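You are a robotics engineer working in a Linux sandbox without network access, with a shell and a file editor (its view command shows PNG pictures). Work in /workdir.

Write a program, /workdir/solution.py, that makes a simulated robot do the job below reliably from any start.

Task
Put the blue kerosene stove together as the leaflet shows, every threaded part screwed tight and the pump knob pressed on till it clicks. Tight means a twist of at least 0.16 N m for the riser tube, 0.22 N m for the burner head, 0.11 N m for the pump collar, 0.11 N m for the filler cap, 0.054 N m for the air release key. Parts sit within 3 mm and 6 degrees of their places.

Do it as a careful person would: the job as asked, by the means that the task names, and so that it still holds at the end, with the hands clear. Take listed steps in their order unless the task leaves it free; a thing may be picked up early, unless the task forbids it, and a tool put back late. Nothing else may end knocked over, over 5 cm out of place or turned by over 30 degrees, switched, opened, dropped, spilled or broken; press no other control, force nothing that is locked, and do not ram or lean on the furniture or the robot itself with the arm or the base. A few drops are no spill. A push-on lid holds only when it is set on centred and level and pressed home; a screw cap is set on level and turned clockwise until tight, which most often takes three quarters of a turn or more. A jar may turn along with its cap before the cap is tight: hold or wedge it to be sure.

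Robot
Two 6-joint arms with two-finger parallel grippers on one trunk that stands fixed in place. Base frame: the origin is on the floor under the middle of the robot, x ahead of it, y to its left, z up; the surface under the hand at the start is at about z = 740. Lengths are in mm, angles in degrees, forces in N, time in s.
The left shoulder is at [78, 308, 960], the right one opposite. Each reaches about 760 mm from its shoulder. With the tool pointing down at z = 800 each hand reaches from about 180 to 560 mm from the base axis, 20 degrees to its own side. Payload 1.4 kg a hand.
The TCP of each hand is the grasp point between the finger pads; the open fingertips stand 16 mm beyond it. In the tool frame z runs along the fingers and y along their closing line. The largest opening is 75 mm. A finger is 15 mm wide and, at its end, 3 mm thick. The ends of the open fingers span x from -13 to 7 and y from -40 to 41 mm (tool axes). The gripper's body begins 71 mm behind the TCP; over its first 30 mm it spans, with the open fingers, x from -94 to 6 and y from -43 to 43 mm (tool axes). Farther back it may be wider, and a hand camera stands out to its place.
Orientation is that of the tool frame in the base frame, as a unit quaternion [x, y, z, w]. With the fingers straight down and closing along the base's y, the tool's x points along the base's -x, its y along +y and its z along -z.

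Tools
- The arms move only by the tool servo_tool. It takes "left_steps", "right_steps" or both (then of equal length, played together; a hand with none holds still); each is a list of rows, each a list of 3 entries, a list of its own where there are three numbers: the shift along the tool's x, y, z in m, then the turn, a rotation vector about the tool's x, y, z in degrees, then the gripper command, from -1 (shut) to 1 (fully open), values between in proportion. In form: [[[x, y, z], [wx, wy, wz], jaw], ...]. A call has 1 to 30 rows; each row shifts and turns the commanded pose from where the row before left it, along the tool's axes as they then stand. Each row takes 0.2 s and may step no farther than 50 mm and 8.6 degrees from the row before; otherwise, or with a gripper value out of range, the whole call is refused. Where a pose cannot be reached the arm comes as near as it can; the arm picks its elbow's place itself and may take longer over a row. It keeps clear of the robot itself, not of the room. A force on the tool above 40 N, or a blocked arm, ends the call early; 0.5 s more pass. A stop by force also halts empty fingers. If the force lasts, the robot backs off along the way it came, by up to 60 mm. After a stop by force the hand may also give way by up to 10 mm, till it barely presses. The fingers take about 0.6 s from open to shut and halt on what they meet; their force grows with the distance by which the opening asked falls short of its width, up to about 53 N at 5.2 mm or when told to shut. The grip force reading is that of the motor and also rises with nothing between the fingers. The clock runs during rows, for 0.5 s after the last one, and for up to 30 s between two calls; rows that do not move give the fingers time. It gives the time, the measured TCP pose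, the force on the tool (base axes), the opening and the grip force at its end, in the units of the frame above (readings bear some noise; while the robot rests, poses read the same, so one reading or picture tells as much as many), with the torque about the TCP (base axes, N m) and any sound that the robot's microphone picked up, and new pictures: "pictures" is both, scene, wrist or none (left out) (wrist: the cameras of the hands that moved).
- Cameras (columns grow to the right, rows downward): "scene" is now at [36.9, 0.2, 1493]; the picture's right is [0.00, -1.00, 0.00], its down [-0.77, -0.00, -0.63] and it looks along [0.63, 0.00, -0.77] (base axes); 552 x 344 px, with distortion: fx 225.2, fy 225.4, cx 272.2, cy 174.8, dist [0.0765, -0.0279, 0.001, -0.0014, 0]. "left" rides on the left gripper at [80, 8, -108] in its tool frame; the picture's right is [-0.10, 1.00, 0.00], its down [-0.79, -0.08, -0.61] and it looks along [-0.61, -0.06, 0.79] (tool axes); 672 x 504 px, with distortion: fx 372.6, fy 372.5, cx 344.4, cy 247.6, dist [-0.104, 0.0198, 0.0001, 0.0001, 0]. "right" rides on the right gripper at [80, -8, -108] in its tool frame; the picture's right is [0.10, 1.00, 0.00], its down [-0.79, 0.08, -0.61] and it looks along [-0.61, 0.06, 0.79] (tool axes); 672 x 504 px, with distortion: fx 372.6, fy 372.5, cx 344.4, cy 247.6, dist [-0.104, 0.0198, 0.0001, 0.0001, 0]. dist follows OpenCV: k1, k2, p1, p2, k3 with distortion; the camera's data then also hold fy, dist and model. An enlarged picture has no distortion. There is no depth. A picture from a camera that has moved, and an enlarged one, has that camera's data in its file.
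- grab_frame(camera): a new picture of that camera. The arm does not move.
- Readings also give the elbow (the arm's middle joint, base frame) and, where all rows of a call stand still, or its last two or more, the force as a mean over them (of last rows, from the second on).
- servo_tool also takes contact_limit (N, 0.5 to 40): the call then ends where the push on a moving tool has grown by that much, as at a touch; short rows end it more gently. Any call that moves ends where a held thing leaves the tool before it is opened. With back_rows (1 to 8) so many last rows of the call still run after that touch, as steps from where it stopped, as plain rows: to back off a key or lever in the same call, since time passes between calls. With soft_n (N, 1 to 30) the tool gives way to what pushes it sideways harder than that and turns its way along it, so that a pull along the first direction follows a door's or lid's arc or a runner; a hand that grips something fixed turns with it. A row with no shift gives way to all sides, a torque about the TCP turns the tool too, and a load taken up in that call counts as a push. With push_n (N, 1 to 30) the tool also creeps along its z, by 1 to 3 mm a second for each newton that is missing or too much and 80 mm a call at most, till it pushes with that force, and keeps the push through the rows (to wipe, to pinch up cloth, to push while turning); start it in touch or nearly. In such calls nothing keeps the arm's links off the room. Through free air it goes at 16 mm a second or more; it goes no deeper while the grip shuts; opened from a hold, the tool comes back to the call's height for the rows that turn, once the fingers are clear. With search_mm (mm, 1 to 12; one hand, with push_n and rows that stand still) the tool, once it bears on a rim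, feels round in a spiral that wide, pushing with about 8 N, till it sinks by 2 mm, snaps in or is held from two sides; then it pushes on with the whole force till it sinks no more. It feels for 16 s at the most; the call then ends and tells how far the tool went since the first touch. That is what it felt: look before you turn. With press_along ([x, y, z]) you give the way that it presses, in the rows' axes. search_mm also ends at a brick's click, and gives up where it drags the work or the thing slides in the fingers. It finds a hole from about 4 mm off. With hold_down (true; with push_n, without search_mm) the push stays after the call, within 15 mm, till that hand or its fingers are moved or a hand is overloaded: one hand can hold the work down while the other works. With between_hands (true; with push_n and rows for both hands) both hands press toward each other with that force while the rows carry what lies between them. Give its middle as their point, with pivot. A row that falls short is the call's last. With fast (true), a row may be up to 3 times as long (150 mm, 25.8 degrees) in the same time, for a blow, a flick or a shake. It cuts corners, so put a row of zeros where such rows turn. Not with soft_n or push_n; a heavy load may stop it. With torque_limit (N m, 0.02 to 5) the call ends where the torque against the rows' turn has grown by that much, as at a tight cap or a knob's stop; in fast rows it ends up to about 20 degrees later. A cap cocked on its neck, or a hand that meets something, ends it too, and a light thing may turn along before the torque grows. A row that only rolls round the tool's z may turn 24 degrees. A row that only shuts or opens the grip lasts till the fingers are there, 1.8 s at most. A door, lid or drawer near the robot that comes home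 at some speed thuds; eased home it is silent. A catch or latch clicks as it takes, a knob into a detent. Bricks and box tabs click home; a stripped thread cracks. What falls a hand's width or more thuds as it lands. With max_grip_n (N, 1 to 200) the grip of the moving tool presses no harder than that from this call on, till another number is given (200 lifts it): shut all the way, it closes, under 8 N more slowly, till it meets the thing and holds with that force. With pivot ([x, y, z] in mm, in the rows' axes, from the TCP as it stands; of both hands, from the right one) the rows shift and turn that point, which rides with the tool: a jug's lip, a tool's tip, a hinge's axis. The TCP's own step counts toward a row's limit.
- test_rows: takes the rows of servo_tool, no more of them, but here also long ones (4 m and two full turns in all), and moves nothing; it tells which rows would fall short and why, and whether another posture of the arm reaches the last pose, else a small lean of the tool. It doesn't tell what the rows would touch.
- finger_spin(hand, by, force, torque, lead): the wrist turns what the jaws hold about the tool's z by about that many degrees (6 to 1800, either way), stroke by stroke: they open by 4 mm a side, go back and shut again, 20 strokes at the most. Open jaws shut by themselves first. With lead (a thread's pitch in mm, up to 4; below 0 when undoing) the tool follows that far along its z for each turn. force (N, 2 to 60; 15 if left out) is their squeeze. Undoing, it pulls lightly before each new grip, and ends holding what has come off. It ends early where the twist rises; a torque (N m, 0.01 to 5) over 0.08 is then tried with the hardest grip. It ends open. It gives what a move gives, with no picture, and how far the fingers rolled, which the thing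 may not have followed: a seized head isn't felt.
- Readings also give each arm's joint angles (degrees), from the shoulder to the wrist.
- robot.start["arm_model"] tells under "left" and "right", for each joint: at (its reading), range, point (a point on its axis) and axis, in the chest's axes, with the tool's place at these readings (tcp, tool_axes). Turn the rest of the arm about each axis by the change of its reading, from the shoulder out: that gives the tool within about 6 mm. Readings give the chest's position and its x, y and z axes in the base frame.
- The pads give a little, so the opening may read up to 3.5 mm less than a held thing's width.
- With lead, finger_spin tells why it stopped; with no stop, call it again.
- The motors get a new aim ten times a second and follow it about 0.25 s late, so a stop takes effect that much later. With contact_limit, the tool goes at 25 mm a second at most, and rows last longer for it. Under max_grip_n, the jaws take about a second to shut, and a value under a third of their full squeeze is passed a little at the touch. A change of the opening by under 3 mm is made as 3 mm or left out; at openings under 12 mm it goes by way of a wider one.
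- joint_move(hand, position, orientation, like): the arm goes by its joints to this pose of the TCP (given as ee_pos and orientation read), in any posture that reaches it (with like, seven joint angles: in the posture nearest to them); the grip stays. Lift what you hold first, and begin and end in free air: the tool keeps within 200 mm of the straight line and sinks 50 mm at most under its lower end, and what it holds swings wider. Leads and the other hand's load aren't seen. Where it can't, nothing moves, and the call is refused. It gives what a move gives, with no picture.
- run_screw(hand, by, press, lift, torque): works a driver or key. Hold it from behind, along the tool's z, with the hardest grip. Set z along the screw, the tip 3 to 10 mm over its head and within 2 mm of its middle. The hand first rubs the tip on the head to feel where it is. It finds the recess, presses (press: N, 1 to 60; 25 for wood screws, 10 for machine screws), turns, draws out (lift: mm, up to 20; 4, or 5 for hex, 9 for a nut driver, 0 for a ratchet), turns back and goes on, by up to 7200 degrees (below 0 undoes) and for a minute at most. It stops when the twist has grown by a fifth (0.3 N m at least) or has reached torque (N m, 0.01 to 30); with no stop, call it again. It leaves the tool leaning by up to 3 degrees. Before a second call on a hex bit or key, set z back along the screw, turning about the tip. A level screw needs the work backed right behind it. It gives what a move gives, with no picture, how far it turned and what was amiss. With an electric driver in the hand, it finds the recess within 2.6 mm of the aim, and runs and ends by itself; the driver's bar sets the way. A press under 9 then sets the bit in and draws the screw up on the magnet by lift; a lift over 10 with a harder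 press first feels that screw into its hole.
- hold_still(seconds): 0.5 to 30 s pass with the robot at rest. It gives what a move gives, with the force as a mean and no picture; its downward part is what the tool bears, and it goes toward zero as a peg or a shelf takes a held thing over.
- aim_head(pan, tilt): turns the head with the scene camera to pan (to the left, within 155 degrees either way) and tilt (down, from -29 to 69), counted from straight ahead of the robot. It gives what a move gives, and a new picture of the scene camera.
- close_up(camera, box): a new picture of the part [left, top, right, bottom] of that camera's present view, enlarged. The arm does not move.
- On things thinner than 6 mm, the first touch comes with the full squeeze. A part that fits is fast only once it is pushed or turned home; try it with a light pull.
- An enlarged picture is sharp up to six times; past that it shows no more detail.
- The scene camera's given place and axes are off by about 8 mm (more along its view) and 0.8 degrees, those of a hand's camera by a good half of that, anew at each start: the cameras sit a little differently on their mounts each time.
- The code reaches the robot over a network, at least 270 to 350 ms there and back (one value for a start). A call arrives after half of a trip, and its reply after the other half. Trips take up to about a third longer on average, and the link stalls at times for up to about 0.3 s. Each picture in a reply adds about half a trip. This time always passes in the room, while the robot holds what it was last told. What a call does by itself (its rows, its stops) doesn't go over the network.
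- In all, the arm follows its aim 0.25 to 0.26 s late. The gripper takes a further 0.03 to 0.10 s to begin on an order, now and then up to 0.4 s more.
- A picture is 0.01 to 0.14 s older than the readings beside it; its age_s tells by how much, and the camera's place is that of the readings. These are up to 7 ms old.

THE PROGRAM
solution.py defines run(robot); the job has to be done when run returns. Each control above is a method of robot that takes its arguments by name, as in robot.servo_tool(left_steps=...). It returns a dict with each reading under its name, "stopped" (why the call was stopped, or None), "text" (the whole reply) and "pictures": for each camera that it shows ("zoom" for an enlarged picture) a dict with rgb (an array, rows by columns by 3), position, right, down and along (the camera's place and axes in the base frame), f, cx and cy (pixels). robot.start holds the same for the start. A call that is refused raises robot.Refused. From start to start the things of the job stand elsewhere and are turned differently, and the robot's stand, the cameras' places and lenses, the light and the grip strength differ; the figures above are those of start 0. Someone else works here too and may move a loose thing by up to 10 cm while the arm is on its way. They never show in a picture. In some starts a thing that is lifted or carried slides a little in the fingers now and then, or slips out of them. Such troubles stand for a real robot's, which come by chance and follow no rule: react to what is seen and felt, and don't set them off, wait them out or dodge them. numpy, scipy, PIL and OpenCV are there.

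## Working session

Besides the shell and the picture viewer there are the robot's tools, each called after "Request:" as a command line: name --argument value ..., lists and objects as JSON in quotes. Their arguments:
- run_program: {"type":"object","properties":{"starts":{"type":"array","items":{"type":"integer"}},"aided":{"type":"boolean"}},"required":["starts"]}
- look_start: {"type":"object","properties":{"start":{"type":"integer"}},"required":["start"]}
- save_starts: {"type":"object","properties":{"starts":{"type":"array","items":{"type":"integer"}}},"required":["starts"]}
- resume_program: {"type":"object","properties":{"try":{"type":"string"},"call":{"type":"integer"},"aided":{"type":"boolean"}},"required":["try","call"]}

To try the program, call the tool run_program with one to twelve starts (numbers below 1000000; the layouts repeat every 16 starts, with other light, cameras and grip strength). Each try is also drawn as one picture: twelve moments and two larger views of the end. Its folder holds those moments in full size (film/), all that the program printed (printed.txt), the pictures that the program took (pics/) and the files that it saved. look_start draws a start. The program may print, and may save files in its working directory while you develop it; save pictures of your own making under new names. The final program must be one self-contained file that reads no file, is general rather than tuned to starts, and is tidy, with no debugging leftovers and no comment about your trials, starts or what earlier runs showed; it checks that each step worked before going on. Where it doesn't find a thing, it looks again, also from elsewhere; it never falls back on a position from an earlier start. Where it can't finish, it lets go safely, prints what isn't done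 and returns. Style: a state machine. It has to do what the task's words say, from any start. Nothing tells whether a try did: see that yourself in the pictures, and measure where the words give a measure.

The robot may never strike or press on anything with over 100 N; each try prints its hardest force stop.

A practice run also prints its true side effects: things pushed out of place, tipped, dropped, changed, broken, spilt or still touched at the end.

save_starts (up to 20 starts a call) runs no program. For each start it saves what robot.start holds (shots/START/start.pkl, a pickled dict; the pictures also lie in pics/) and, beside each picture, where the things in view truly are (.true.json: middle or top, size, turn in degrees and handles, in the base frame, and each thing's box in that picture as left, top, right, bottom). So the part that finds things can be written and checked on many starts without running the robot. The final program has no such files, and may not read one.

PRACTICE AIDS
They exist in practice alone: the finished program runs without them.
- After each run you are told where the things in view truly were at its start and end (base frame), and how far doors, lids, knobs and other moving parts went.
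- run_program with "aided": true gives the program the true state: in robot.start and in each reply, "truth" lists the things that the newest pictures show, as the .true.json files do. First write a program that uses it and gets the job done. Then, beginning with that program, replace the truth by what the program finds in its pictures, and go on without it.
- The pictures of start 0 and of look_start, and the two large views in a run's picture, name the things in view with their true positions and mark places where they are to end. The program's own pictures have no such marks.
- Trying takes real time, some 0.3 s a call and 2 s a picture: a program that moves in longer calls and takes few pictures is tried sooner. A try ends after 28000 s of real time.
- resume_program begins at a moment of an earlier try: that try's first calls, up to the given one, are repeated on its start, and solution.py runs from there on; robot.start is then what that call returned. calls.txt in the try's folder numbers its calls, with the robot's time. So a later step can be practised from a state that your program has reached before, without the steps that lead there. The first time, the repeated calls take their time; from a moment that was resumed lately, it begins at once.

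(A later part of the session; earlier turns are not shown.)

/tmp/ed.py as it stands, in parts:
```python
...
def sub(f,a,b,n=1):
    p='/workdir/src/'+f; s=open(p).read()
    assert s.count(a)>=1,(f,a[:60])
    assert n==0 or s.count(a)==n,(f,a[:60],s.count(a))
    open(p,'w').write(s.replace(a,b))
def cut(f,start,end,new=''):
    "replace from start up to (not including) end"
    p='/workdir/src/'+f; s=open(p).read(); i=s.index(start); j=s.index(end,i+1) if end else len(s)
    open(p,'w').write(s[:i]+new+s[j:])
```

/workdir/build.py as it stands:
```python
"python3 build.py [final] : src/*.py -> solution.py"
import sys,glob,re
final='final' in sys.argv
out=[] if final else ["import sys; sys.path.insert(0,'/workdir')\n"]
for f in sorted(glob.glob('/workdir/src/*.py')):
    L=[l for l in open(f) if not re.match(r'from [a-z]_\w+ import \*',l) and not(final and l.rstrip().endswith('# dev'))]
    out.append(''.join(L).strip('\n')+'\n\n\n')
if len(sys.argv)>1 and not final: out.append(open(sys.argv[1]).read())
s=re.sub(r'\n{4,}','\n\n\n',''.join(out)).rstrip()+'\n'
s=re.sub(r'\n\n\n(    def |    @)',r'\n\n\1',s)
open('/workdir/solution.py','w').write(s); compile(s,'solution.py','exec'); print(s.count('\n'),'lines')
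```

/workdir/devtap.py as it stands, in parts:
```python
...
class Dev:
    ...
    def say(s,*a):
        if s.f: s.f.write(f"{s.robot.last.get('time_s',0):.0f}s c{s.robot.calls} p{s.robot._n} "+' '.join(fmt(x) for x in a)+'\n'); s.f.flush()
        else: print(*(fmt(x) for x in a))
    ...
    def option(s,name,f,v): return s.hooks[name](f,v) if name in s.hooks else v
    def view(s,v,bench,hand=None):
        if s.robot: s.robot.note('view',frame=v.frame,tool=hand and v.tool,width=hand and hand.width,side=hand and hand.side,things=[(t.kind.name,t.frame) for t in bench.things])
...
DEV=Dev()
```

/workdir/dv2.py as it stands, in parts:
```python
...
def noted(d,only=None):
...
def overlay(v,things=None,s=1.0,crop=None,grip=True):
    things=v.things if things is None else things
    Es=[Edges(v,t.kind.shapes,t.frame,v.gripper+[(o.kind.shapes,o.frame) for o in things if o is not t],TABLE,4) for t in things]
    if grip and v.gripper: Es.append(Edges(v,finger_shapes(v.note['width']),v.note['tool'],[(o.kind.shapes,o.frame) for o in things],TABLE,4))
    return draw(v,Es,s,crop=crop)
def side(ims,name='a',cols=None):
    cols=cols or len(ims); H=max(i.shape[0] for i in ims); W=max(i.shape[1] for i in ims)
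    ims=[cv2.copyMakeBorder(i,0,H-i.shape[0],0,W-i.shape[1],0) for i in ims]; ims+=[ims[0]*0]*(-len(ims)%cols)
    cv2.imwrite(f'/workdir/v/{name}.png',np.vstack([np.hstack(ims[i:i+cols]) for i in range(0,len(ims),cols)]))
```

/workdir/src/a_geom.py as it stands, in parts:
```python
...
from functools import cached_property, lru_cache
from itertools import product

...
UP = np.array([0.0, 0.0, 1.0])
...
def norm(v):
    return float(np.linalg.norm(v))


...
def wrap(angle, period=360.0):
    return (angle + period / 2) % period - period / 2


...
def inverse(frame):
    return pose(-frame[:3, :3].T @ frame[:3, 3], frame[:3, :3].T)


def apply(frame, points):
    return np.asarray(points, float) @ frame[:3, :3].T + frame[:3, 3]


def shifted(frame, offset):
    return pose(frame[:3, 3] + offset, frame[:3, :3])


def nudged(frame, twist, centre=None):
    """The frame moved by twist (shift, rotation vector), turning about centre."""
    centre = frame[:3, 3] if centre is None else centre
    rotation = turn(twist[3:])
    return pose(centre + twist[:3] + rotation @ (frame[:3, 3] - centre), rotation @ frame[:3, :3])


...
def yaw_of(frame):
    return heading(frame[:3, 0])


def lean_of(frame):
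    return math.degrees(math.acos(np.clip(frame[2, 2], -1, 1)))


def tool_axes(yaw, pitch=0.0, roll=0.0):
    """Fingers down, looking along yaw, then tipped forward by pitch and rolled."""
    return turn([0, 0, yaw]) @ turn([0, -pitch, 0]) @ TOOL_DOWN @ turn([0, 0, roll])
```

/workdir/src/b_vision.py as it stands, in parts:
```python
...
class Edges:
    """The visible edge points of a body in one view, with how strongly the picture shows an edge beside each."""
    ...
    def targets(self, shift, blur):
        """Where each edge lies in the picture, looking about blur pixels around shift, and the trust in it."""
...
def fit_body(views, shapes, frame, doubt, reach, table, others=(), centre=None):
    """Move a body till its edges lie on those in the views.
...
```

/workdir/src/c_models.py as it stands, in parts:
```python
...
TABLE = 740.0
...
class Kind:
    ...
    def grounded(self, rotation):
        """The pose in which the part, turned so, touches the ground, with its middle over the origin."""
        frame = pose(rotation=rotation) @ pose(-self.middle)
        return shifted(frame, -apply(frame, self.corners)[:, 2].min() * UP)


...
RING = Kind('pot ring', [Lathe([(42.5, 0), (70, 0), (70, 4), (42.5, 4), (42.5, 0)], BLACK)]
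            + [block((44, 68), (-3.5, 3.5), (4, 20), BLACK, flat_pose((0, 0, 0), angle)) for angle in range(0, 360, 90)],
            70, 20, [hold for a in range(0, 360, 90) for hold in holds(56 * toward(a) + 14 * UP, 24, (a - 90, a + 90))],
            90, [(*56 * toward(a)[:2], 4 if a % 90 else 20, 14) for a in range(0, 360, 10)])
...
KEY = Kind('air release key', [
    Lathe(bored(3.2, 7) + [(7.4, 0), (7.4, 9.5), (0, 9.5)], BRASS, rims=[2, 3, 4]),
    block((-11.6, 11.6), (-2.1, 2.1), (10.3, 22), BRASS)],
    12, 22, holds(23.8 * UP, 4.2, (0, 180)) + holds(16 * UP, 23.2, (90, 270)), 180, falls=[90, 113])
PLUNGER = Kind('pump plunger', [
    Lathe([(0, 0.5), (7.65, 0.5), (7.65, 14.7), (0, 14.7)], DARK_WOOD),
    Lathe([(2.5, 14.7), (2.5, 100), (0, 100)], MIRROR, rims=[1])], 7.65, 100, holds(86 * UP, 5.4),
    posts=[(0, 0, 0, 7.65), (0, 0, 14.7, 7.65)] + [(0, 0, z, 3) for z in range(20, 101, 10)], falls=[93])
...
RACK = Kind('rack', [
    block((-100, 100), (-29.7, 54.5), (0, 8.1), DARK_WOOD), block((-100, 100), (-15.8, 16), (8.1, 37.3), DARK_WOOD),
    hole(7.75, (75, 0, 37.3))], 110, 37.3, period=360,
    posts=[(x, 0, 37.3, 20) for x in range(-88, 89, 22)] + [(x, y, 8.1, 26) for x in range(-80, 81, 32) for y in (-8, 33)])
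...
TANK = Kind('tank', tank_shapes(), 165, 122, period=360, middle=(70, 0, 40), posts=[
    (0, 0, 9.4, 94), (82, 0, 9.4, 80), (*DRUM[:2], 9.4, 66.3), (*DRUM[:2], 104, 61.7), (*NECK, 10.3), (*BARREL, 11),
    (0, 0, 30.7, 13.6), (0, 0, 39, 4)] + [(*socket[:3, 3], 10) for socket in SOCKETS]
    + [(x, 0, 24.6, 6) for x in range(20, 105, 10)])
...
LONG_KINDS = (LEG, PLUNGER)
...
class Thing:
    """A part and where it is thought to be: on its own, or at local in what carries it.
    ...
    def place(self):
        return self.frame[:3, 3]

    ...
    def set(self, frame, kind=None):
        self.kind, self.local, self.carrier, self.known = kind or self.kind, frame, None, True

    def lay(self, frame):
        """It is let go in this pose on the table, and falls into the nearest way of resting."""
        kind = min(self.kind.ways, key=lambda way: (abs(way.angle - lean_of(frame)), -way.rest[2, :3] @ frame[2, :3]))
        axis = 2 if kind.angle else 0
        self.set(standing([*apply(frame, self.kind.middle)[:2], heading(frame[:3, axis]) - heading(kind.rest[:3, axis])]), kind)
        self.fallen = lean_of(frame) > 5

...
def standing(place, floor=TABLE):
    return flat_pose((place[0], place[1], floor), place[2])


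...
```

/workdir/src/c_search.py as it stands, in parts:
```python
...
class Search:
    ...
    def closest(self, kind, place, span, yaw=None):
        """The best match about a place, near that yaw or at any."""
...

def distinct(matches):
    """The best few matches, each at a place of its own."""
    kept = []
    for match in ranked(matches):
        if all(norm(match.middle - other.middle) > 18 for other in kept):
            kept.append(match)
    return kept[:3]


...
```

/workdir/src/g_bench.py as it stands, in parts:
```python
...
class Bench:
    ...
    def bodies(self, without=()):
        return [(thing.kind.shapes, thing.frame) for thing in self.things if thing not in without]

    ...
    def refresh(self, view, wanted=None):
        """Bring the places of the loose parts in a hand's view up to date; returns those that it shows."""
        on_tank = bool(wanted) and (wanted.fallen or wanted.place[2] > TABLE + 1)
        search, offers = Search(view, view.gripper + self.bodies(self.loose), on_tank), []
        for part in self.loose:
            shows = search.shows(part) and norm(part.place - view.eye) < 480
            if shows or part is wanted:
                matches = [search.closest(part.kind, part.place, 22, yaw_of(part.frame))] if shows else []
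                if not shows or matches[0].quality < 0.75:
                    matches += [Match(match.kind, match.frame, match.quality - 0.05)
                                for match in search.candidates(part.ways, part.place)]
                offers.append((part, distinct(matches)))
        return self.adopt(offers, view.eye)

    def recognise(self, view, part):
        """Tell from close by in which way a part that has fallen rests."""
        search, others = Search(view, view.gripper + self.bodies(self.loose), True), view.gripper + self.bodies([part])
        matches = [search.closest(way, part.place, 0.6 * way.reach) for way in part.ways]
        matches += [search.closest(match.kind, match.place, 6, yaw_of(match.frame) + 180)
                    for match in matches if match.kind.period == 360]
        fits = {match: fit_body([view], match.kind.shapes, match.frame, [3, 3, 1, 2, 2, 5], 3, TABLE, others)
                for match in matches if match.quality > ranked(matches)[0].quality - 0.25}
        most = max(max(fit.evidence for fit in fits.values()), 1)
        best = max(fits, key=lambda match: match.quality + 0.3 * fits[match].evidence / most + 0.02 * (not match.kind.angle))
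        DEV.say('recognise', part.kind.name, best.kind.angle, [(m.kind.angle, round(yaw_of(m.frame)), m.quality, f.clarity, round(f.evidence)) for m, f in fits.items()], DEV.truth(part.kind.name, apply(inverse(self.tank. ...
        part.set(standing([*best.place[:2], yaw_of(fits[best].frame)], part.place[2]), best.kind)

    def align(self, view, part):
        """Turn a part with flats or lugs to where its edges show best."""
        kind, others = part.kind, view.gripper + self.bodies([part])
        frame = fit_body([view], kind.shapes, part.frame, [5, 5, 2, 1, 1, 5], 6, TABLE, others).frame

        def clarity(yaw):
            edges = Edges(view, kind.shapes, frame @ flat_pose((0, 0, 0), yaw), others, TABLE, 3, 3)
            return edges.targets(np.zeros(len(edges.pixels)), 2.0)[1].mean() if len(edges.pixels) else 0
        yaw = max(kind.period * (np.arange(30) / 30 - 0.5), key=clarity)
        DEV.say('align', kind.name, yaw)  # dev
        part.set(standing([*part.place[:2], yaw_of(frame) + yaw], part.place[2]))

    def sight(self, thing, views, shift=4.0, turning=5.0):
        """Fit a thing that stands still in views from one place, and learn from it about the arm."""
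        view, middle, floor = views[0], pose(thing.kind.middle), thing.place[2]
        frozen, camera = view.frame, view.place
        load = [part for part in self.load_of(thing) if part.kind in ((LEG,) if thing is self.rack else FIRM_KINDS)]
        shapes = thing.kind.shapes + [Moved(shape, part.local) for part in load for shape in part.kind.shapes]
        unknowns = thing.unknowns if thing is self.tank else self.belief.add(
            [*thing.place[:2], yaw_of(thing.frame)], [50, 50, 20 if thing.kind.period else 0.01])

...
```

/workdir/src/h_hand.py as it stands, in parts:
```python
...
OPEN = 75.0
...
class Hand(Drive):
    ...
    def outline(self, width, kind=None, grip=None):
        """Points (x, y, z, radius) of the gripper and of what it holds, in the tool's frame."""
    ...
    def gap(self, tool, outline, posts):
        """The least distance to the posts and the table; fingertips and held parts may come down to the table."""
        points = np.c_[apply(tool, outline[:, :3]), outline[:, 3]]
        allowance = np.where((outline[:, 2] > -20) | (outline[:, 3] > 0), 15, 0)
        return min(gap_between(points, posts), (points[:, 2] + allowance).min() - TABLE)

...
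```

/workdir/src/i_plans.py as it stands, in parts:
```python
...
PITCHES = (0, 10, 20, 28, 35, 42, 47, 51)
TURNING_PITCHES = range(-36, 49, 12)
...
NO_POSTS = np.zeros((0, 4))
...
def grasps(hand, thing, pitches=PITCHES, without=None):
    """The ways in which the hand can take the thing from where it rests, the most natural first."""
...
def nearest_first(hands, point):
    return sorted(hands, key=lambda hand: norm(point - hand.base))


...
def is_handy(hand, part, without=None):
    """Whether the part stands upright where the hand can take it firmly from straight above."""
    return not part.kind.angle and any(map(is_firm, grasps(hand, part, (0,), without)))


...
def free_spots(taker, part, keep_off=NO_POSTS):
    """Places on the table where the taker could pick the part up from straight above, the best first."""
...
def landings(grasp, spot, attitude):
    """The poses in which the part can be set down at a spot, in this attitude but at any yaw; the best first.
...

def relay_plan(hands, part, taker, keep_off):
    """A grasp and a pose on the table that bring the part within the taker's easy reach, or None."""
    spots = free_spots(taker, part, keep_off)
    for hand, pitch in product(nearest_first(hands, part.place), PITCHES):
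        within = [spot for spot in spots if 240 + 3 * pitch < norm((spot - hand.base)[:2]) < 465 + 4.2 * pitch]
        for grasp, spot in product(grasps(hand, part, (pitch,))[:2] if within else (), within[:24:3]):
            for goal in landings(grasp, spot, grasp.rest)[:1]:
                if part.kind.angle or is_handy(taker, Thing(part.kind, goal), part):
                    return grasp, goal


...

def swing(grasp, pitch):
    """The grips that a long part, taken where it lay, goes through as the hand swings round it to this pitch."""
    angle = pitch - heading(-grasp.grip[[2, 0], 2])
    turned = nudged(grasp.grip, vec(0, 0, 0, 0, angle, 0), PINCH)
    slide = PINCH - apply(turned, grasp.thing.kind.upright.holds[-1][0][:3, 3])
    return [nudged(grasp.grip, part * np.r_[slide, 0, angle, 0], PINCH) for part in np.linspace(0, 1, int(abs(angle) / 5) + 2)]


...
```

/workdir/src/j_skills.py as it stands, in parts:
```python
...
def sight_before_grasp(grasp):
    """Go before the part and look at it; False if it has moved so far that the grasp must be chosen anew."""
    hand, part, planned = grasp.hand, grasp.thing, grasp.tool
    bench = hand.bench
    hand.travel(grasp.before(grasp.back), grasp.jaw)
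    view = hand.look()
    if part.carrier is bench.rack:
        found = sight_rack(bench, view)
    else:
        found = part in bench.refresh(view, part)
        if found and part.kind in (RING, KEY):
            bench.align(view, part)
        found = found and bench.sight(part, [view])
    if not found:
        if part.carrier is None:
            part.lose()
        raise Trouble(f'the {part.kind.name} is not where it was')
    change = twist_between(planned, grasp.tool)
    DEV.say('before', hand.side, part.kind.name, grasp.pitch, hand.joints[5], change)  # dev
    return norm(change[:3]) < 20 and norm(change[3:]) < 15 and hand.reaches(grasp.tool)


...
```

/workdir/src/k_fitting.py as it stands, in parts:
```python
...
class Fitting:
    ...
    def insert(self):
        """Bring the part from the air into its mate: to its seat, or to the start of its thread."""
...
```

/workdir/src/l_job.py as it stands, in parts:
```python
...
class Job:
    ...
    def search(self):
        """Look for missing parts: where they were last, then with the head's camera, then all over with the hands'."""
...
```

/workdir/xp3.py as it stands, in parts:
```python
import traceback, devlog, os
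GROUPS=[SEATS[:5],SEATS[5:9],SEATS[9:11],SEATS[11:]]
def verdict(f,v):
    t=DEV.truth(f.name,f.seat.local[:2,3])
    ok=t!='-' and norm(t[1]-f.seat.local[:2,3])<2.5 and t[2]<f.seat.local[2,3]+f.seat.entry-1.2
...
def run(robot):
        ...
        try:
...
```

```bash
cd /workdir && python3 build.py xp3.py && export OMP_NUM_THREADS=1 OPENBLAS_NUM_THREADS=1; cd /workdir; (SLIPS="[('riser',25,90,(10,-15),40),('outer',25,180,(5,5),0),('leg',20,'rack'),('leg',90,90,(-30,-90),200)]" nohup timeout 2400 python3 mock.py 15 > /tmp/m15.txt 2>&1 &); (SLIPS="[('head',25,64,(10,-15),40),('cup',25,180,(5,5),0),('plunger',80,93,(-40,-100),120),('key',25,113,(3,3),70),('collar',25,90,(10,3),300),('knob',25,45,(3,3),0)]" nohup timeout 2400 python3 mock.py 3 > /tmp/m3.txt 2>&1 &); sleep 240; cat /tmp/m15.txt /tmp/m3.txt; for n in 15 3; do grep -E "SETBACK|recognise| put |haul|Error|File|tank \[|=====" runs/mock_start$n/dev.txt | cut -c1-260; done
```

```text
2799 lines
MOCK slip ('riser', 25, 90, (10, -15), 40)
MOCK slip ('outer', 25, 180, (5, 5), 0)
MOCK slip ('leg', 20, 'rack')
MOCK slip ('leg', 90, 90, (-30, -90), 200)
Setback: the riser tube has slipped in the fingers
Setback: the outer burner cap has slipped in the fingers
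Setback: the fingers have missed the outer burner cap
Setback: the leg has slipped in the fingers
Setback: the leg has slipped in the fingers
Setback: the leg is not on the stove
The stove is put together.
15 sim 1433 pics 135 cpu 120
MOCK slip ('head', 25, 64, (10, -15), 40)
MOCK slip ('cup', 25, 180, (5, 5), 0)
MOCK slip ('key', 25, 113, (3, 3), 70)
MOCK slip ('plunger', 80, 93, (-40, -100), 120)
Setback: the burner head has slipped in the fingers
Setback: the priming cup has slipped in the fingers
Setback: the priming cup is out of reach
Setback: the priming cup is out of reach
Setback: the priming cup is out of reach
Setback: the priming cup is out of reach
Setback: the priming cup is out of reach
Setback: the priming cup is out of reach
Setback: the priming cup is out of reach
Setback: the priming cup is out of reach
Not done: priming cup, burner head, inner burner cap, outer burner cap, leg, leg, leg, pot ring, filler cap, air release key, pump plunger, pump collar, pump knob
Setback: the pot ring is not where it was
Setback: the pot ring is not where it was
Setback: the pot ring is not where it was
Setback: the pot ring is not where it was
Setback: the pot ring is not where it was
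Setback: the pot ring is not where it was
Setback: the pot ring is not where it was
Setback: the pot ring is not where it was
Setback: the pot ring is not where it was
Not done: pot ring, filler cap, air release key, pump plunger, pump collar, pump knob
Setback: the fingers stand at 0.0 mm instead of 4.2
Setback: the air release key is out of reach
Setback: the air release key is out of reach
Setback: the air release key is out of reach
Setback: the air release key is out of reach
Setback: the air release key is out of reach
Setback: the air release key is out of reach
Setback: the air release key is out of reach
Setback: the air release key is out of reach
Not done: air release key, pump plunger, pump collar, pump knob
Setback: the pump plunger has slipped in the fingers
Setback: the pump plunger is out of reach
Setback: the pump plunger is out of reach
Setback: the pump plunger is out of reach
Setback: the pump plunger is out of reach
Setback: the pump plunger is out of reach
Setback: the pump plunger is out of reach
Setback: the pump plunger is out of reach
Setback: the pump plunger is out of reach
Not done: pump plunger, pump collar, pump knob
3 sim 1403 pics 174 cpu 140
36s c24 p16 haul (322 40 -90) -18 (riser tube)
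52s c31 p17 SETBACK Trouble('the riser tube has slipped in the fingers')
62s c40 p20 recognise riser tube 90 ((90 39 .95 .59 64)) -
62s c40 p20 haul (322 40 -90) -18 (riser tube)
84s c50 p21 put riser tube 90 [303.0 -358.6 740.0] -
86s c53 p23 recognise riser tube 90 ((90 -99 .97 .58 66)) -
86s c53 p23 haul (322 40 -90) -18 ()
155s c86 p30 tank [295.9 42.0 740.0] -91.1 - (True True True True True True True True True True True True True True)
181s c98 p31 put riser tube 0 [301.0 -361.7 740.0] -
194s c105 p32 SETBACK Trouble('the outer burner cap has slipped in the fingers')
205s c114 p35 recognise outer burner cap 180 ((0 0 .98 .62 50) (90 165 .92 .26 -35) (180 0 .98 .57 61) (90 -24 .92 .15 -92)) -
231s c125 p36 put outer burner cap 90 [478.7 -168.6 740.0] -
234s c128 p38 recognise outer burner cap 90 ((0 0 .82 .20 -40) (90 -60 .98 .55 50) (180 0 .80 .17 -76) (90 120 .98 .68 62)) -
250s c134 p39 SETBACK Trouble('the fingers have missed the outer burner cap')
266s c142 p41 recognise outer burner cap 90 ((0 0 .73 .06 -68) (90 120 .97 .92 79) (180 0 .74 .07 -116) (90 -60 .97 .97 89)) -
290s c153 p42 put outer burner cap 12 [465.5 -167.1 740.0] -
293s c156 p44 recognise outer burner cap 0 ((0 0 .98 .71 65) (90 75 .78 .12 -94) (180 0 .98 .36 -13) (90 -105 .78 .13 -60)) -
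319s c167 p45 put filler cap 0 [420.2 -25.0 740.0] -
348s c179 p49 recognise pump knob 0 ((0 0 .98 .68 60) (45 18 .98 .41 2) (90 144 .94 .28 -26) (180 0 .77 .11 -60) (45 -168 .94 .24 -34) (90 -30 .86 .33 -15)) -
371s c190 p53 recognise pump knob 0 ((0 0 .99 .66 50) (45 -156 .97 .30 -18) (90 -162 .99 .41 2) (180 0 .86 .17 -47) (45 33 .79 .22 -32) (90 21 .92 .43 7)) -
391s c200 p54 put pump knob 0 [433.3 -535.8 740.0] -
391s c200 p54 ===== riser tube
475s c237 p59 ===== priming cup
514s c261 p64 ===== burner head
637s c317 p69 ===== inner burner cap
675s c340 p74 ===== outer burner cap
711s c364 p79 ===== leg
728s c371 p80 SETBACK Trouble('the leg has slipped in the fingers')
734s c375 p80 ===== leg
748s c383 p81 SETBACK Trouble('the leg has slipped in the fingers')
753s c388 p83 SETBACK Trouble('the leg is not on the stove')
767s c399 p90 recognise leg 90 ((90 -159 .89 .82 44) (90 -159 .85 .79 32) (90 20 .76 .68 29) (90 20 .71 .65 27)) -
767s c399 p90 ===== leg
806s c423 p95 ===== leg
853s c450 p100 ===== leg
877s c461 p101 put leg 90 [299.2 447.1 740.0] -
880s c464 p103 recognise leg 90 ((90 -60 .94 .69 52) (90 119 .81 .60 35) (90 119 .79 .60 35) (90 -61 .78 .56 29)) -
880s c464 p103 ===== leg
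942s c498 p108 ===== pot ring
980s c522 p113 ===== filler cap
1092s c575 p118 ===== air release key
1206s c624 p123 ===== pump plunger
1254s c651 p126 ===== pump collar
1381s c716 p133 ===== pump knob
36s c24 p16 haul (347 18 -80) 18 (burner head riser tube)
50s c31 p17 SETBACK Trouble('the burner head has slipped in the fingers')
61s c40 p20 recognise burner head 64 ((0 0 .77 .07 -109) (64 39 .97 .49 35) (165 171 .81 .10 -92) (165 0 .76 .11 -94)) -
61s c40 p20 haul (347 18 -80) 18 (riser tube)
85s c50 p21 put riser tube 0 [300.7 -357.8 740.0] -
85s c50 p21 haul (347 18 -80) 18 (burner head)
105s c60 p22 put burner head 2 [331.4 -475.6 740.0] -
105s c60 p22 haul (347 18 -80) 18 ()
177s c96 p30 tank [342.3 16.5 740.0] -80.9 - (True True True True True True True True True True True True True True)
204s c108 p31 put outer burner cap 0 [436.3 -537.2 740.0] -
234s c121 p32 put filler cap 0 [318.3 -277.5 740.0] -
234s c121 p32 ===== riser tube
322s c158 p37 ===== priming cup
336s c165 p38 SETBACK Trouble('the priming cup has slipped in the fingers')
347s c174 p41 recognise priming cup 180 ((0 0 .88 .33 -36) (180 0 .98 .60 74)) -
347s c174 p41 ===== priming cup
369s c184 p42 put priming cup 90 [434.5 -256.1 740.0] -
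372s c187 p44 recognise priming cup 180 ((0 0 .89 .35 -28) (180 0 .98 .60 73)) -
372s c187 p44 ===== priming cup
394s c197 p45 put priming cup 90 [434.6 -254.8 740.0] -
398s c200 p47 recognise priming cup 180 ((0 0 .88 .35 -28) (180 0 .99 .60 74)) -
398s c200 p47 ===== priming cup
419s c210 p48 put priming cup 90 [434.7 -255.1 740.0] -
423s c213 p50 recognise priming cup 180 ((0 0 .89 .34 -32) (180 0 .99 .60 74)) -
423s c213 p50 ===== priming cup
444s c223 p51 put priming cup 90 [434.7 -255.1 740.0] -
448s c226 p53 recognise priming cup 180 ((0 0 .89 .34 -33) (180 0 .99 .60 74)) -
448s c226 p53 ===== priming cup
469s c236 p54 put priming cup 90 [434.7 -255.1 740.0] -
473s c239 p56 recognise priming cup 180 ((0 0 .89 .33 -34) (180 0 .99 .60 74)) -
473s c239 p56 ===== priming cup
495s c249 p57 put priming cup 90 [434.7 -255.1 740.0] -
498s c252 p59 recognise priming cup 180 ((0 0 .89 .33 -36) (180 0 .98 .60 74)) -
498s c252 p59 ===== priming cup
520s c262 p60 put priming cup 90 [434.7 -255.1 740.0] -
524s c265 p62 recognise priming cup 180 ((0 0 .89 .33 -34) (180 0 .98 .60 75)) -
524s c265 p62 ===== priming cup
545s c275 p63 put priming cup 90 [434.7 -255.1 740.0] -
549s c278 p65 recognise priming cup 180 ((0 0 .89 .33 -35) (180 0 .98 .60 75)) -
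549s c278 p65 ===== priming cup
570s c288 p66 put priming cup 90 [434.7 -255.1 740.0] -
574s c291 p68 recognise priming cup 180 ((0 0 .89 .34 -32) (180 0 .98 .60 75)) -
574s c291 p68 ===== priming cup
595s c301 p69 put priming cup 90 [434.7 -255.1 740.0] -
599s c304 p71 recognise priming cup 180 ((0 0 .89 .33 -35) (180 0 .98 .60 74)) -
599s c304 p71 ===== priming cup
621s c314 p72 put priming cup 90 [434.7 -255.1 740.0] -
624s c317 p74 recognise priming cup 180 ((0 0 .89 .33 -35) (180 0 .98 .60 74)) -
624s c317 p74 ===== priming cup
646s c327 p75 put priming cup 90 [434.7 -255.1 740.0] -
650s c330 p77 recognise priming cup 180 ((0 0 .89 .33 -36) (180 0 .98 .60 74)) -
650s c330 p77 ===== priming cup
650s c330 p77 SETBACK Trouble('the priming cup is out of reach')
653s c332 p77 ===== priming cup
653s c332 p77 SETBACK Trouble('the priming cup is out of reach')
655s c334 p77 ===== priming cup
655s c334 p77 SETBACK Trouble('the priming cup is out of reach')
657s c336 p77 ===== priming cup
657s c336 p77 SETBACK Trouble('the priming cup is out of reach')
659s c338 p77 ===== priming cup
659s c338 p77 SETBACK Trouble('the priming cup is out of reach')
661s c340 p77 ===== priming cup
661s c340 p77 SETBACK Trouble('the priming cup is out of reach')
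663s c342 p77 ===== priming cup
663s c342 p77 SETBACK Trouble('the priming cup is out of reach')
665s c344 p77 ===== priming cup
665s c344 p77 SETBACK Trouble('the priming cup is out of reach')
671s c347 p77 ===== leg
708s c371 p82 ===== leg
749s c396 p87 ===== leg
789s c421 p92 ===== pot ring
794s c423 p93 SETBACK Trouble('the pot ring is not where it was')
802s c430 p96 recognise pot ring 0 ((0 15 .93 .69 118)) -
802s c430 p96 ===== pot ring
806s c432 p97 SETBACK Trouble('the pot ring is not where it was')
814s c439 p100 recognise pot ring 0 ((0 15 .91 .69 127)) -
814s c439 p100 ===== pot ring
818s c441 p101 SETBACK Trouble('the pot ring is not where it was')
825s c448 p104 recognise pot ring 0 ((0 15 .91 .70 122)) -
825s c448 p104 ===== pot ring
828s c450 p105 SETBACK Trouble('the pot ring is not where it was')
836s c457 p108 recognise pot ring 0 ((0 15 .92 .68 118)) -
836s c457 p108 ===== pot ring
840s c459 p109 SETBACK Trouble('the pot ring is not where it was')
848s c466 p112 recognise pot ring 0 ((0 15 .92 .69 127)) -
848s c466 p112 ===== pot ring
851s c468 p113 SETBACK Trouble('the pot ring is not where it was')
859s c475 p116 recognise pot ring 0 ((0 15 .91 .70 121)) -
859s c475 p116 ===== pot ring
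862s c477 p117 SETBACK Trouble('the pot ring is not where it was')
870s c484 p120 recognise pot ring 0 ((0 15 .92 .69 118)) -
870s c484 p120 ===== pot ring
874s c486 p121 SETBACK Trouble('the pot ring is not where it was')
882s c493 p124 recognise pot ring 0 ((0 15 .92 .69 127)) -
882s c493 p124 ===== pot ring
885s c495 p125 SETBACK Trouble('the pot ring is not where it was')
892s c498 p125 ===== filler cap
988s c545 p130 ===== air release key
1002s c552 p131 SETBACK Trouble('the fingers stand at 0.0 mm instead of 4.2')
1023s c565 p135 recognise air release key 113 ((90 72 .94 .50 18) (113 69 .97 .66 50)) -
1031s c569 p137 recognise pot ring 0 ((0 12 .90 .66 109)) -
1031s c569 p137 ===== air release key
1055s c580 p138 put air release key 113 [344.4 -345.0 740.0] -
1059s c583 p140 recognise air release key 113 ((90 81 .93 .55 26) (113 81 .98 .66 51)) -
1059s c583 p140 ===== air release key
1079s c593 p141 put air release key 113 [345.9 -345.1 740.0] -
1083s c596 p143 recognise air release key 113 ((90 81 .94 .54 26) (113 81 .97 .66 51)) -
1083s c596 p143 ===== air release key
1103s c606 p144 put air release key 113 [345.8 -345.0 740.0] -
1107s c609 p146 recognise air release key 113 ((90 81 .94 .55 26) (113 81 .98 .66 51)) -
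1107s c609 p146 ===== air release key
1127s c619 p147 put air release key 113 [345.9 -345.0 740.0] -
1131s c622 p149 recognise air release key 113 ((90 81 .94 .54 26) (113 81 .97 .66 51)) -
1131s c622 p149 ===== air release key
1151s c632 p150 put air release key 113 [345.8 -344.9 740.0] -
1155s c635 p152 recognise air release key 113 ((90 81 .94 .54 26) (113 81 .97 .67 52)) -
1155s c635 p152 ===== air release key
1175s c645 p153 put air release key 113 [345.9 -345.1 740.0] -
1179s c648 p155 recognise air release key 113 ((90 81 .94 .55 26) (113 81 .98 .66 51)) -
1179s c648 p155 ===== air release key
1199s c658 p156 put air release key 113 [345.8 -345.1 740.0] -
1203s c661 p158 recognise air release key 113 ((90 81 .94 .54 26) (113 81 .98 .66 52)) -
1203s c661 p158 ===== air release key
1223s c671 p159 put air release key 113 [345.8 -345.1 740.0] -
1227s c674 p161 recognise air release key 113 ((90 81 .94 .54 26) (113 81 .97 .66 51)) -
1227s c674 p161 ===== air release key
1247s c684 p162 put air release key 113 [345.9 -345.0 740.0] -
1251s c687 p164 recognise air release key 113 ((90 81 .94 .54 26) (113 81 .97 .66 51)) -
1251s c687 p164 ===== air release key
1271s c697 p165 put air release key 113 [345.9 -345.0 740.0] -
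1275s c700 p167 recognise air release key 113 ((90 81 .94 .55 26) (113 81 .97 .66 51)) -
1275s c700 p167 ===== air release key
1295s c710 p168 put air release key 113 [345.9 -344.9 740.0] -
1299s c713 p170 recognise air release key 113 ((90 81 .94 .55 26) (113 81 .97 .66 51)) -
1299s c713 p170 ===== air release key
1319s c723 p171 put air release key 113 [345.9 -345.1 740.0] -
1323s c726 p173 recognise air release key 113 ((90 81 .94 .55 27) (113 81 .98 .66 51)) -
1323s c726 p173 ===== air release key
1323s c726 p173 SETBACK Trouble('the air release key is out of reach')
1326s c728 p173 ===== air release key
1326s c728 p173 SETBACK Trouble('the air release key is out of reach')
1328s c730 p173 ===== air release key
1328s c730 p173 SETBACK Trouble('the air release key is out of reach')
1330s c732 p173 ===== air release key
1330s c732 p173 SETBACK Trouble('the air release key is out of reach')
1332s c734 p173 ===== air release key
1332s c734 p173 SETBACK Trouble('the air release key is out of reach')
1334s c736 p173 ===== air release key
1334s c736 p173 SETBACK Trouble('the air release key is out of reach')
1336s c738 p173 ===== air release key
1336s c738 p173 SETBACK Trouble('the air release key is out of reach')
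1338s c740 p173 ===== air release key
1338s c740 p173 SETBACK Trouble('the air release key is out of reach')
1343s c743 p173 ===== pump plunger
1359s c751 p174 SETBACK Trouble('the pump plunger has slipped in the fingers')
1381s c762 p177 recognise pump plunger 93 ((0 0 .88 .17 -26) (93 43 .92 .23 -14)) -
1381s c762 p177 ===== pump plunger
1381s c762 p177 SETBACK Trouble('the pump plunger is out of reach')
1384s c764 p177 ===== pump plunger
1384s c764 p177 SETBACK Trouble('the pump plunger is out of reach')
1387s c766 p177 ===== pump plunger
1387s c766 p177 SETBACK Trouble('the pump plunger is out of reach')
1389s c768 p177 ===== pump plunger
1389s c768 p177 SETBACK Trouble('the pump plunger is out of reach')
1391s c770 p177 ===== pump plunger
1391s c770 p177 SETBACK Trouble('the pump plunger is out of reach')
1393s c772 p177 ===== pump plunger
1393s c772 p177 SETBACK Trouble('the pump plunger is out of reach')
1395s c774 p177 ===== pump plunger
1395s c774 p177 SETBACK Trouble('the pump plunger is out of reach')
1397s c776 p177 ===== pump plunger
1397s c776 p177 SETBACK Trouble('the pump plunger is out of reach')
```

```bash
cd /workdir && grep -A9 -m1 "===== pot ring" runs/mock_start3/dev.txt | cut -c1-200; grep -A8 -m1 "===== pot ring" runs/mock_start15/dev.txt | cut -c1-200; cat > /tmp/v1.py <<'EOF'
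import sys; sys.path.insert(0,'/workdir')
from dv2 import *
V=noted('mock_start3',[93,176])
for v in V.values(): print([(t.kind.name[-6:],t.place[:2].round(),round(yaw_of(t.frame))) for t in v.things if t.kind in (RING,PLUNGER,RACK,TANK)])
side([overlay(V[93]),V[176].rgb[:,:,::-1]],'a')
EOF
python3 /tmp/v1.py
```

```text
789s c421 p92 ===== pot ring
794s c423 p93 adopt ((t ring 0 .24 None))
794s c423 p93 SETBACK Trouble('the pot ring is not where it was')
794s c423 p93 STATE recover
797s c425 p93 STATE resume
797s c425 p93 STATE search
800s c427 p94 adopt ((t ring 0 .94 6))
800s c427 p94 STATE resume
800s c427 p94 STATE examine
802s c429 p95 adopt ((t ring 0 .94 4))
942s c498 p108 ===== pot ring
947s c500 p109 adopt ((t ring 0 .94 4))
947s c500 p109 align pot ring .00
947s c500 p109 sight pot ring 6.0 [.68 -1.9 -.24 -.09 -.01 -.02] 1.0 334
947s c500 p109 before left pot ring 0 94.5 [-2.4 .37 .00 .00 .00 -1.0]
951s c502 p109 place_at ([.67 -.06 .12])
952s c503 p109 shut 22.5 [.67 -.06 .12] -
955s c504 p109 STATE insert
955s c504 p109 tip 0 0 [-.68 .74 .00] [-59.3 17.5 96.6 65.9 -.02 32.0] (-15 -15)
[('tank', array([343.,  16.]), -81), ('rack', array([469., 339.]), -116), ('t ring', array([669., 352.]), 15), ('lunger', array([436., 272.]), -116)]
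[('tank', array([343.,  16.]), -81), ('rack', array([469., 340.]), -116), ('t ring', array([664., 357.]), 14), ('lunger', array([410., 138.]), 0)]
```

View /workdir/v/a.png

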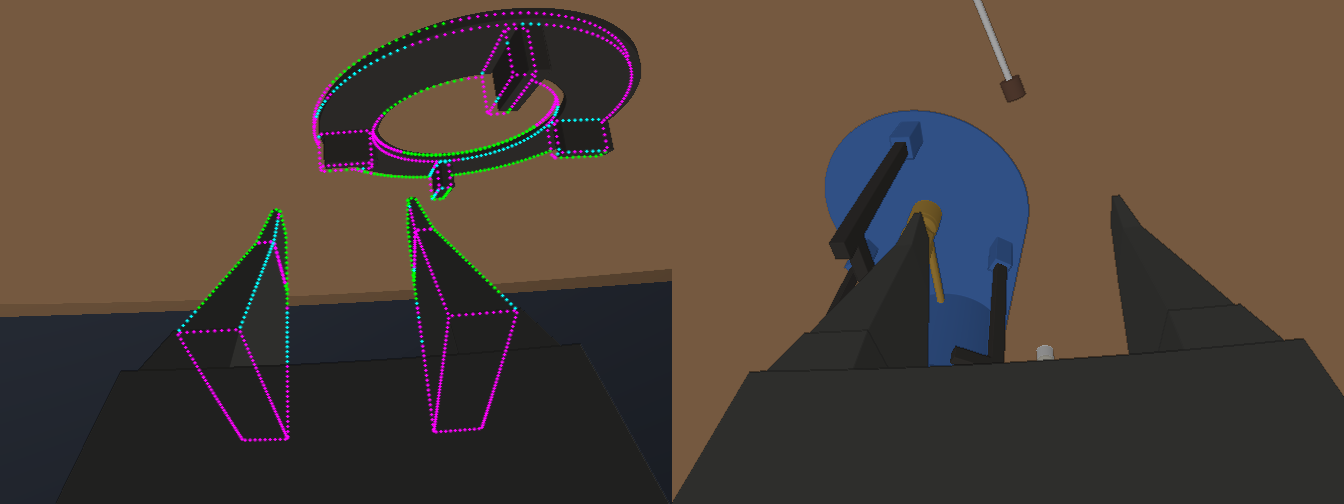

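```bash
cd /workdir && cat > /tmp/e6.py <<'EOF'
import sys; sys.path.insert(0,'/workdir')
from ed import *
sub('c_models.py',"(abs(way.angle - lean_of(frame)), ","(abs(way.angle - lean_of(frame) + 2), ")
sub('c_search.py','def distinct(matches):','''def align(view, thing, others):
    """Turn a thing with a wing, lugs or a bright rod to where its edges show best."""
    kind = thing.kind
    fitted = fit_body([view], kind.shapes, thing.frame, [5, 5, 2, 1, 1, 5], 6, TABLE, others).frame

    def clarity(frame):
        edges = Edges(view, kind.shapes, frame, others, TABLE, 3, 3)
        return edges.targets(np.zeros(len(edges.pixels)), 2.0)[1].mean() if len(edges.pixels) else 0
    pivot = apply(fitted, kind.shapes[0].middle)
    best = max((nudged(fitted, np.r_[0, 0, 0, yaw * UP], pivot) for yaw in wrap(np.arange(0, kind.period, 3), kind.period)),
               key=clarity)
    DEV.say('align', kind.name, wrap(yaw_of(best) - yaw_of(thing.frame)))  # dev
    thing.set(standing([*best[:2, 3], yaw_of(best)], thing.place[2]))


def distinct(matches):''')
cut('g_bench.py','    def align(self','    def sight(self')
sub('g_bench.py',"""        matches += [search.closest(match.kind, match.place, 6, yaw_of(match.frame) + 180)
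                    for match in matches if match.kind.period == 360]
""","""        if part.kind.upright is PLUNGER:
            align(view, matches[-1], others)
        else:
            matches += [search.closest(match.kind, match.place, 6, yaw_of(match.frame) + 180)
                        for match in matches if match.kind.period == 360]
""")
sub('g_bench.py',"""yaw_of(part.frame))] if shows else []
                if not shows or matches[0].quality < 0.75:""","""yaw_of(part.frame))]
                if matches[0].quality < 0.75:""")
sub('j_skills.py',"""        if found and part.kind in (RING, KEY):
            bench.align(view, part)""","""        if found and part.kind.period and part.kind.upright in (RING, KEY, PLUNGER):
            align(view, part, view.gripper + bench.bodies([part]))""")
cut('i_plans.py','def relay_plan','def swing','''def turnings(hand, part, without=None):
    """The grasps of a toppled part, each with an attitude from which it falls into a more upright way of resting."""
    kind, options = part.kind, []
    for grasp in grasps(hand, part, TURNING_PITCHES, without) if kind.angle and kind.upright not in LONG_KINDS else ():
        for pitch in range(-48, 61, 6):
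            attitude = kind.upright.grounded(tool_axes(0, pitch) @ grasp.grip[:3, :3])
            tool = shifted(attitude, TABLE * UP) @ inverse(grasp.grip)
            if lean_of(attitude) < max(17, kind.angle - 73) and hand.gap(tool, hand.outline(OPEN), NO_POSTS) > 7:
                options.append((lean_of(attitude) + 0.1 * (abs(grasp.pitch) + abs(pitch)), grasp, attitude))
    return options


def turning_plan(hands, part, keep_off):
    """A grasp and a pose on the table that bring a toppled part nearer to standing upright, or None."""
    options = sorted((option for hand in hands for option in turnings(hand, part)), key=lambda option: option[0])
    spots = {hand: free_spots(hand, part, keep_off)[:40:5] for hand in hands if options}
    for _, grasp, attitude in options[:12]:
        for spot in spots[grasp.hand]:
            for goal in landings(grasp, spot, attitude)[:1]:
                return grasp, goal


def relays(hands, part, taker, keep_off):
    """Grasps, each with a pose on the table, that bring the part as it rests within the taker's easy reach."""
    spots = free_spots(taker, part, keep_off)
    for hand, pitch in product(nearest_first(hands, part.place), PITCHES):
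        within = [spot for spot in spots if 240 + 3 * pitch < norm((spot - hand.base)[:2]) < 465 + 4.2 * pitch]
        for spot, grasp in product(within[:24:3], grasps(hand, part, (pitch,))[:2] if within else ()):
            for goal in landings(grasp, spot, grasp.rest)[:2 if part.kind.angle else 1]:
                yield grasp, goal


def relay_plan(hands, part, taker, keep_off):
    """A relay after which the taker can pick the part up or turn it over; a toppled part may need more than one."""
    tried = []
    for grasp, goal in islice(relays(hands, part, taker, keep_off), 16 if part.kind.angle else None):
        landed = Thing(part.kind, goal @ inverse(part.kind.rest))
        if turnings(taker, landed, part) if part.kind.angle else is_handy(taker, landed, part):
            return grasp, goal
        tried.append((grasp, goal))
    return next(iter(tried), None) if part.kind.angle else None


''')
sub('a_geom.py','import product','import islice, product')
EOF
python3 /tmp/e6.py; python3 build.py xp3.py;  export OMP_NUM_THREADS=1 OPENBLAS_NUM_THREADS=1; (SLIPS="[('head',25,64,(10,-15),40),('cup',25,180,(5,5),0),('plunger',30,93,(-120,120),120),('key',25,113,(3,3),70),('collar',25,90,(10,3),300),('knob',25,45,(3,3),0)]" nohup timeout 2400 python3 mock.py 3 > /tmp/m3.txt 2>&1 &); (SLIPS="[('inner',25,90,(10,-15),40),('filler',25,154,(5,5),0),('ring',40,0,(20,20),30),('key',25,90,(3,3),70),('knob',25,180,(3,3),0)]" nohup timeout 2400 python3 mock.py 13 > /tmp/m13.txt 2>&1 &); sleep 200; for n in 3 13; do uniq /tmp/m$n.txt; grep -E "recognise| put |Error|File|align pump" runs/mock_start$n/dev.txt | cut -c1-130 | head -40; done
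```

```text
2820 lines
MOCK slip ('head', 25, 64, (10, -15), 40)
MOCK slip ('cup', 25, 180, (5, 5), 0)
MOCK slip ('key', 25, 113, (3, 3), 70)
MOCK slip ('plunger', 30, 93, (-120, 120), 120)
MOCK slip ('collar', 25, 90, (10, 3), 300)
Setback: the burner head has slipped in the fingers
Setback: the priming cup has slipped in the fingers
Setback: the fingers stand at 0.0 mm instead of 4.2
Setback: the fingers have lost the air release key
Setback: the fingers have missed the air release key
Not done: air release key, pump plunger, pump collar, pump knob
Setback: the pump plunger has slipped in the fingers
Setback: the fingers have missed the pump plunger
Setback: the pump plunger is not where it seemed to be
Setback: the pump collar has slipped in the fingers
Setback: the fingers have lost the pump collar
Setback: the pump collar is not on the stove
Setback: the pump collar is not where it was
Setback: the pump collar is out of reach
Not done: pump collar, pump knob
The stove is put together.
3 sim 1424 pics 166 cpu 148
61s c40 p20 recognise burner head 64 ((0 0 .77 .07 -109) (64 39 .97 .49 35) (165 171 .81 .10 -92) (165 0 .76 .11 -94)) -
85s c50 p21 put riser tube 0 [300.7 -357.8 740.0] -
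105s c60 p22 put burner head 2 [331.4 -475.6 740.0] -
204s c108 p31 put outer burner cap 0 [436.3 -537.2 740.0] -
234s c121 p32 put filler cap 0 [334.1 -278.8 740.0] -
347s c174 p41 recognise priming cup 180 ((0 0 .88 .32 -40) (180 0 .98 .60 75)) -
369s c184 p42 put priming cup 90 [434.5 -256.1 740.0] -
372s c187 p44 recognise priming cup 0 ((0 0 .98 .60 104) (180 0 .94 .16 -92)) -
908s c481 p93 recognise air release key 113 ((90 72 .95 .51 20) (113 69 .97 .66 50)) -
931s c491 p94 put air release key 113 [364.5 -342.1 740.0] -
933s c494 p96 recognise air release key 113 ((90 -102 .93 .32 -16) (113 -102 .97 .60 37)) -
954s c504 p97 put air release key 29 [362.4 -344.4 740.0] -
958s c507 p99 recognise air release key 0 ((0 150 .97 .68 49)) -
1144s c630 p133 align pump plunger -2.9
1144s c630 p133 recognise pump plunger 93 ((0 0 .83 .12 -46) (93 120 .94 .79 47)) -
1149s c632 p134 align pump plunger -1.2
1230s c676 p140 recognise pump collar 90 ((90 -60 .98 .52 28) (90 120 .87 .54 21)) -
1251s c687 p141 put pump collar 90 [483.0 -300.2 740.0] -
1255s c690 p143 recognise pump collar 90 ((90 -99 .97 .45 11) (90 78 .97 .68 41)) -
1277s c700 p144 put pump collar 6 [478.9 -298.8 740.0] -
1280s c703 p146 recognise pump collar 0 ((0 0 .97 .81 74) (180 0 .88 .45 15)) -
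1374s c761 p160 recognise pump collar 90 ((0 0 .83 .13 -40) (90 3 .67 .16 -48) (180 0 .71 .11 -65) (90 -174 .60 .21 -30)) -
1407s c778 p169 recognise pump collar 90 ((90 -60 .79 .16 -22) (90 117 .78 .21 -17)) -
MOCK slip ('filler', 25, 154, (5, 5), 0)
MOCK slip ('key', 25, 90, (3, 3), 70)
MOCK slip ('knob', 25, 180, (3, 3), 0)
MOCK slip ('inner', 25, 90, (10, -15), 40)
MOCK slip ('ring', 40, 0, (20, 20), 30)
Setback: the filler cap has slipped in the fingers
Setback: the fingers have missed the filler cap
Setback: the air release key has slipped in the fingers
Setback: the pump knob has slipped in the fingers
Setback: the inner burner cap has slipped in the fingers
Setback: the pot ring has slipped in the fingers
The stove is put together.
13 sim 1495 pics 149 cpu 126
59s c35 p17 put riser tube 0 [316.7 -299.0 740.0] -
158s c88 p29 recognise filler cap 154 ((0 0 .96 .35 -9) (90 -30 .77 .15 -63) (154 -9 .99 .70 80) (90 147 .74 .13 -57) (154 177 .94
181s c99 p30 put filler cap 154 [452.9 -70.3 740.0] -
190s c103 p32 recognise filler cap 154 ((0 0 .84 .17 -46) (154 -12 .96 .34 -15) (154 174 .92 .18 -58)) -
207s c115 p35 recognise filler cap 154 ((0 0 .91 .19 -42) (154 -75 .98 .74 92) (154 99 .97 .28 -32)) -
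233s c126 p36 put filler cap 70 [462.8 -107.9 740.0] -
235s c129 p38 recognise filler cap 90 ((0 0 .77 .20 -39) (90 57 .98 .72 78) (154 78 .81 .16 -61) (90 -123 .95 .69 57) (154 -108 .7
255s c139 p39 put filler cap 90 [467.7 -106.5 740.0] -
259s c142 p41 recognise filler cap 90 ((0 0 .77 .12 -57) (90 -60 .97 .85 91) (154 57 .79 .09 -79) (90 120 .91 .59 47) (154 -123 .7
283s c152 p42 put filler cap 6 [448.9 -137.5 740.0] -
285s c155 p44 recognise filler cap 0 ((0 0 .99 .77 54) (154 72 .97 .36 -8) (154 -114 .93 .31 -17)) -
309s c171 p48 recognise air release key 90 ((90 72 .97 .73 73) (113 63 .88 .27 -24)) -
328s c182 p52 recognise air release key 90 ((90 69 .97 .79 85) (113 66 .91 .28 -22)) -
350s c192 p53 put air release key 90 [479.3 -447.7 740.0] -
353s c195 p55 recognise air release key 90 ((90 -120 .97 .83 74) (113 -114 .91 .40 -1)) -
376s c205 p56 put air release key 6 [477.2 -449.1 740.0] -
378s c208 p58 recognise air release key 0 ((0 66 .95 .71 45) (90 99 .71 .08 -52) (113 -21 .76 .17 -38)) -
401s c223 p62 recognise pump knob 180 ((0 0 .88 .55 30) (45 162 .94 .29 -16) (90 171 .91 .39 -1) (180 0 .97 .76 76) (45 -12 .84 .2
423s c233 p63 put pump knob 96 [376.3 -387.1 740.0] -
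425s c236 p65 recognise pump knob 90 ((0 0 .87 .20 -42) (45 -36 .91 .27 -27) (90 81 .99 .61 44) (45 153 .86 .19 -44) (90 -96 .77 .
449s c247 p66 put pump knob 6 [375.3 -386.3 740.0] -
452s c250 p68 recognise pump knob 0 ((0 0 .99 .60 40) (45 12 .96 .34 -12) (90 -66 .87 .22 -36) (180 0 .83 .18 -39) (45 -159 .94 .3
721s c382 p87 recognise inner burner cap 90 ((0 0 .94 .20 -26) (90 -141 .99 .69 29) (180 0 .94 .16 -42) (90 39 .98 .68 51)) -
742s c392 p88 put inner burner cap 90 [495.9 -342.3 740.0] -
744s c395 p90 recognise inner burner cap 90 ((0 0 .91 .22 -22) (90 81 .98 .68 27) (180 0 .91 .17 -39) (90 -102 .96 .61 37)) -
766s c405 p91 put inner burner cap 6 [336.1 -286.8 740.0] -
769s c408 p93 recognise inner burner cap 0 ((0 0 .99 .74 44) (90 180 .90 .14 -27) (180 0 .99 .53 23) (90 6 .76 .15 -46)) -
1004s c553 p122 recognise pot ring 0 ((0 30 .93 .73 131)) -
```

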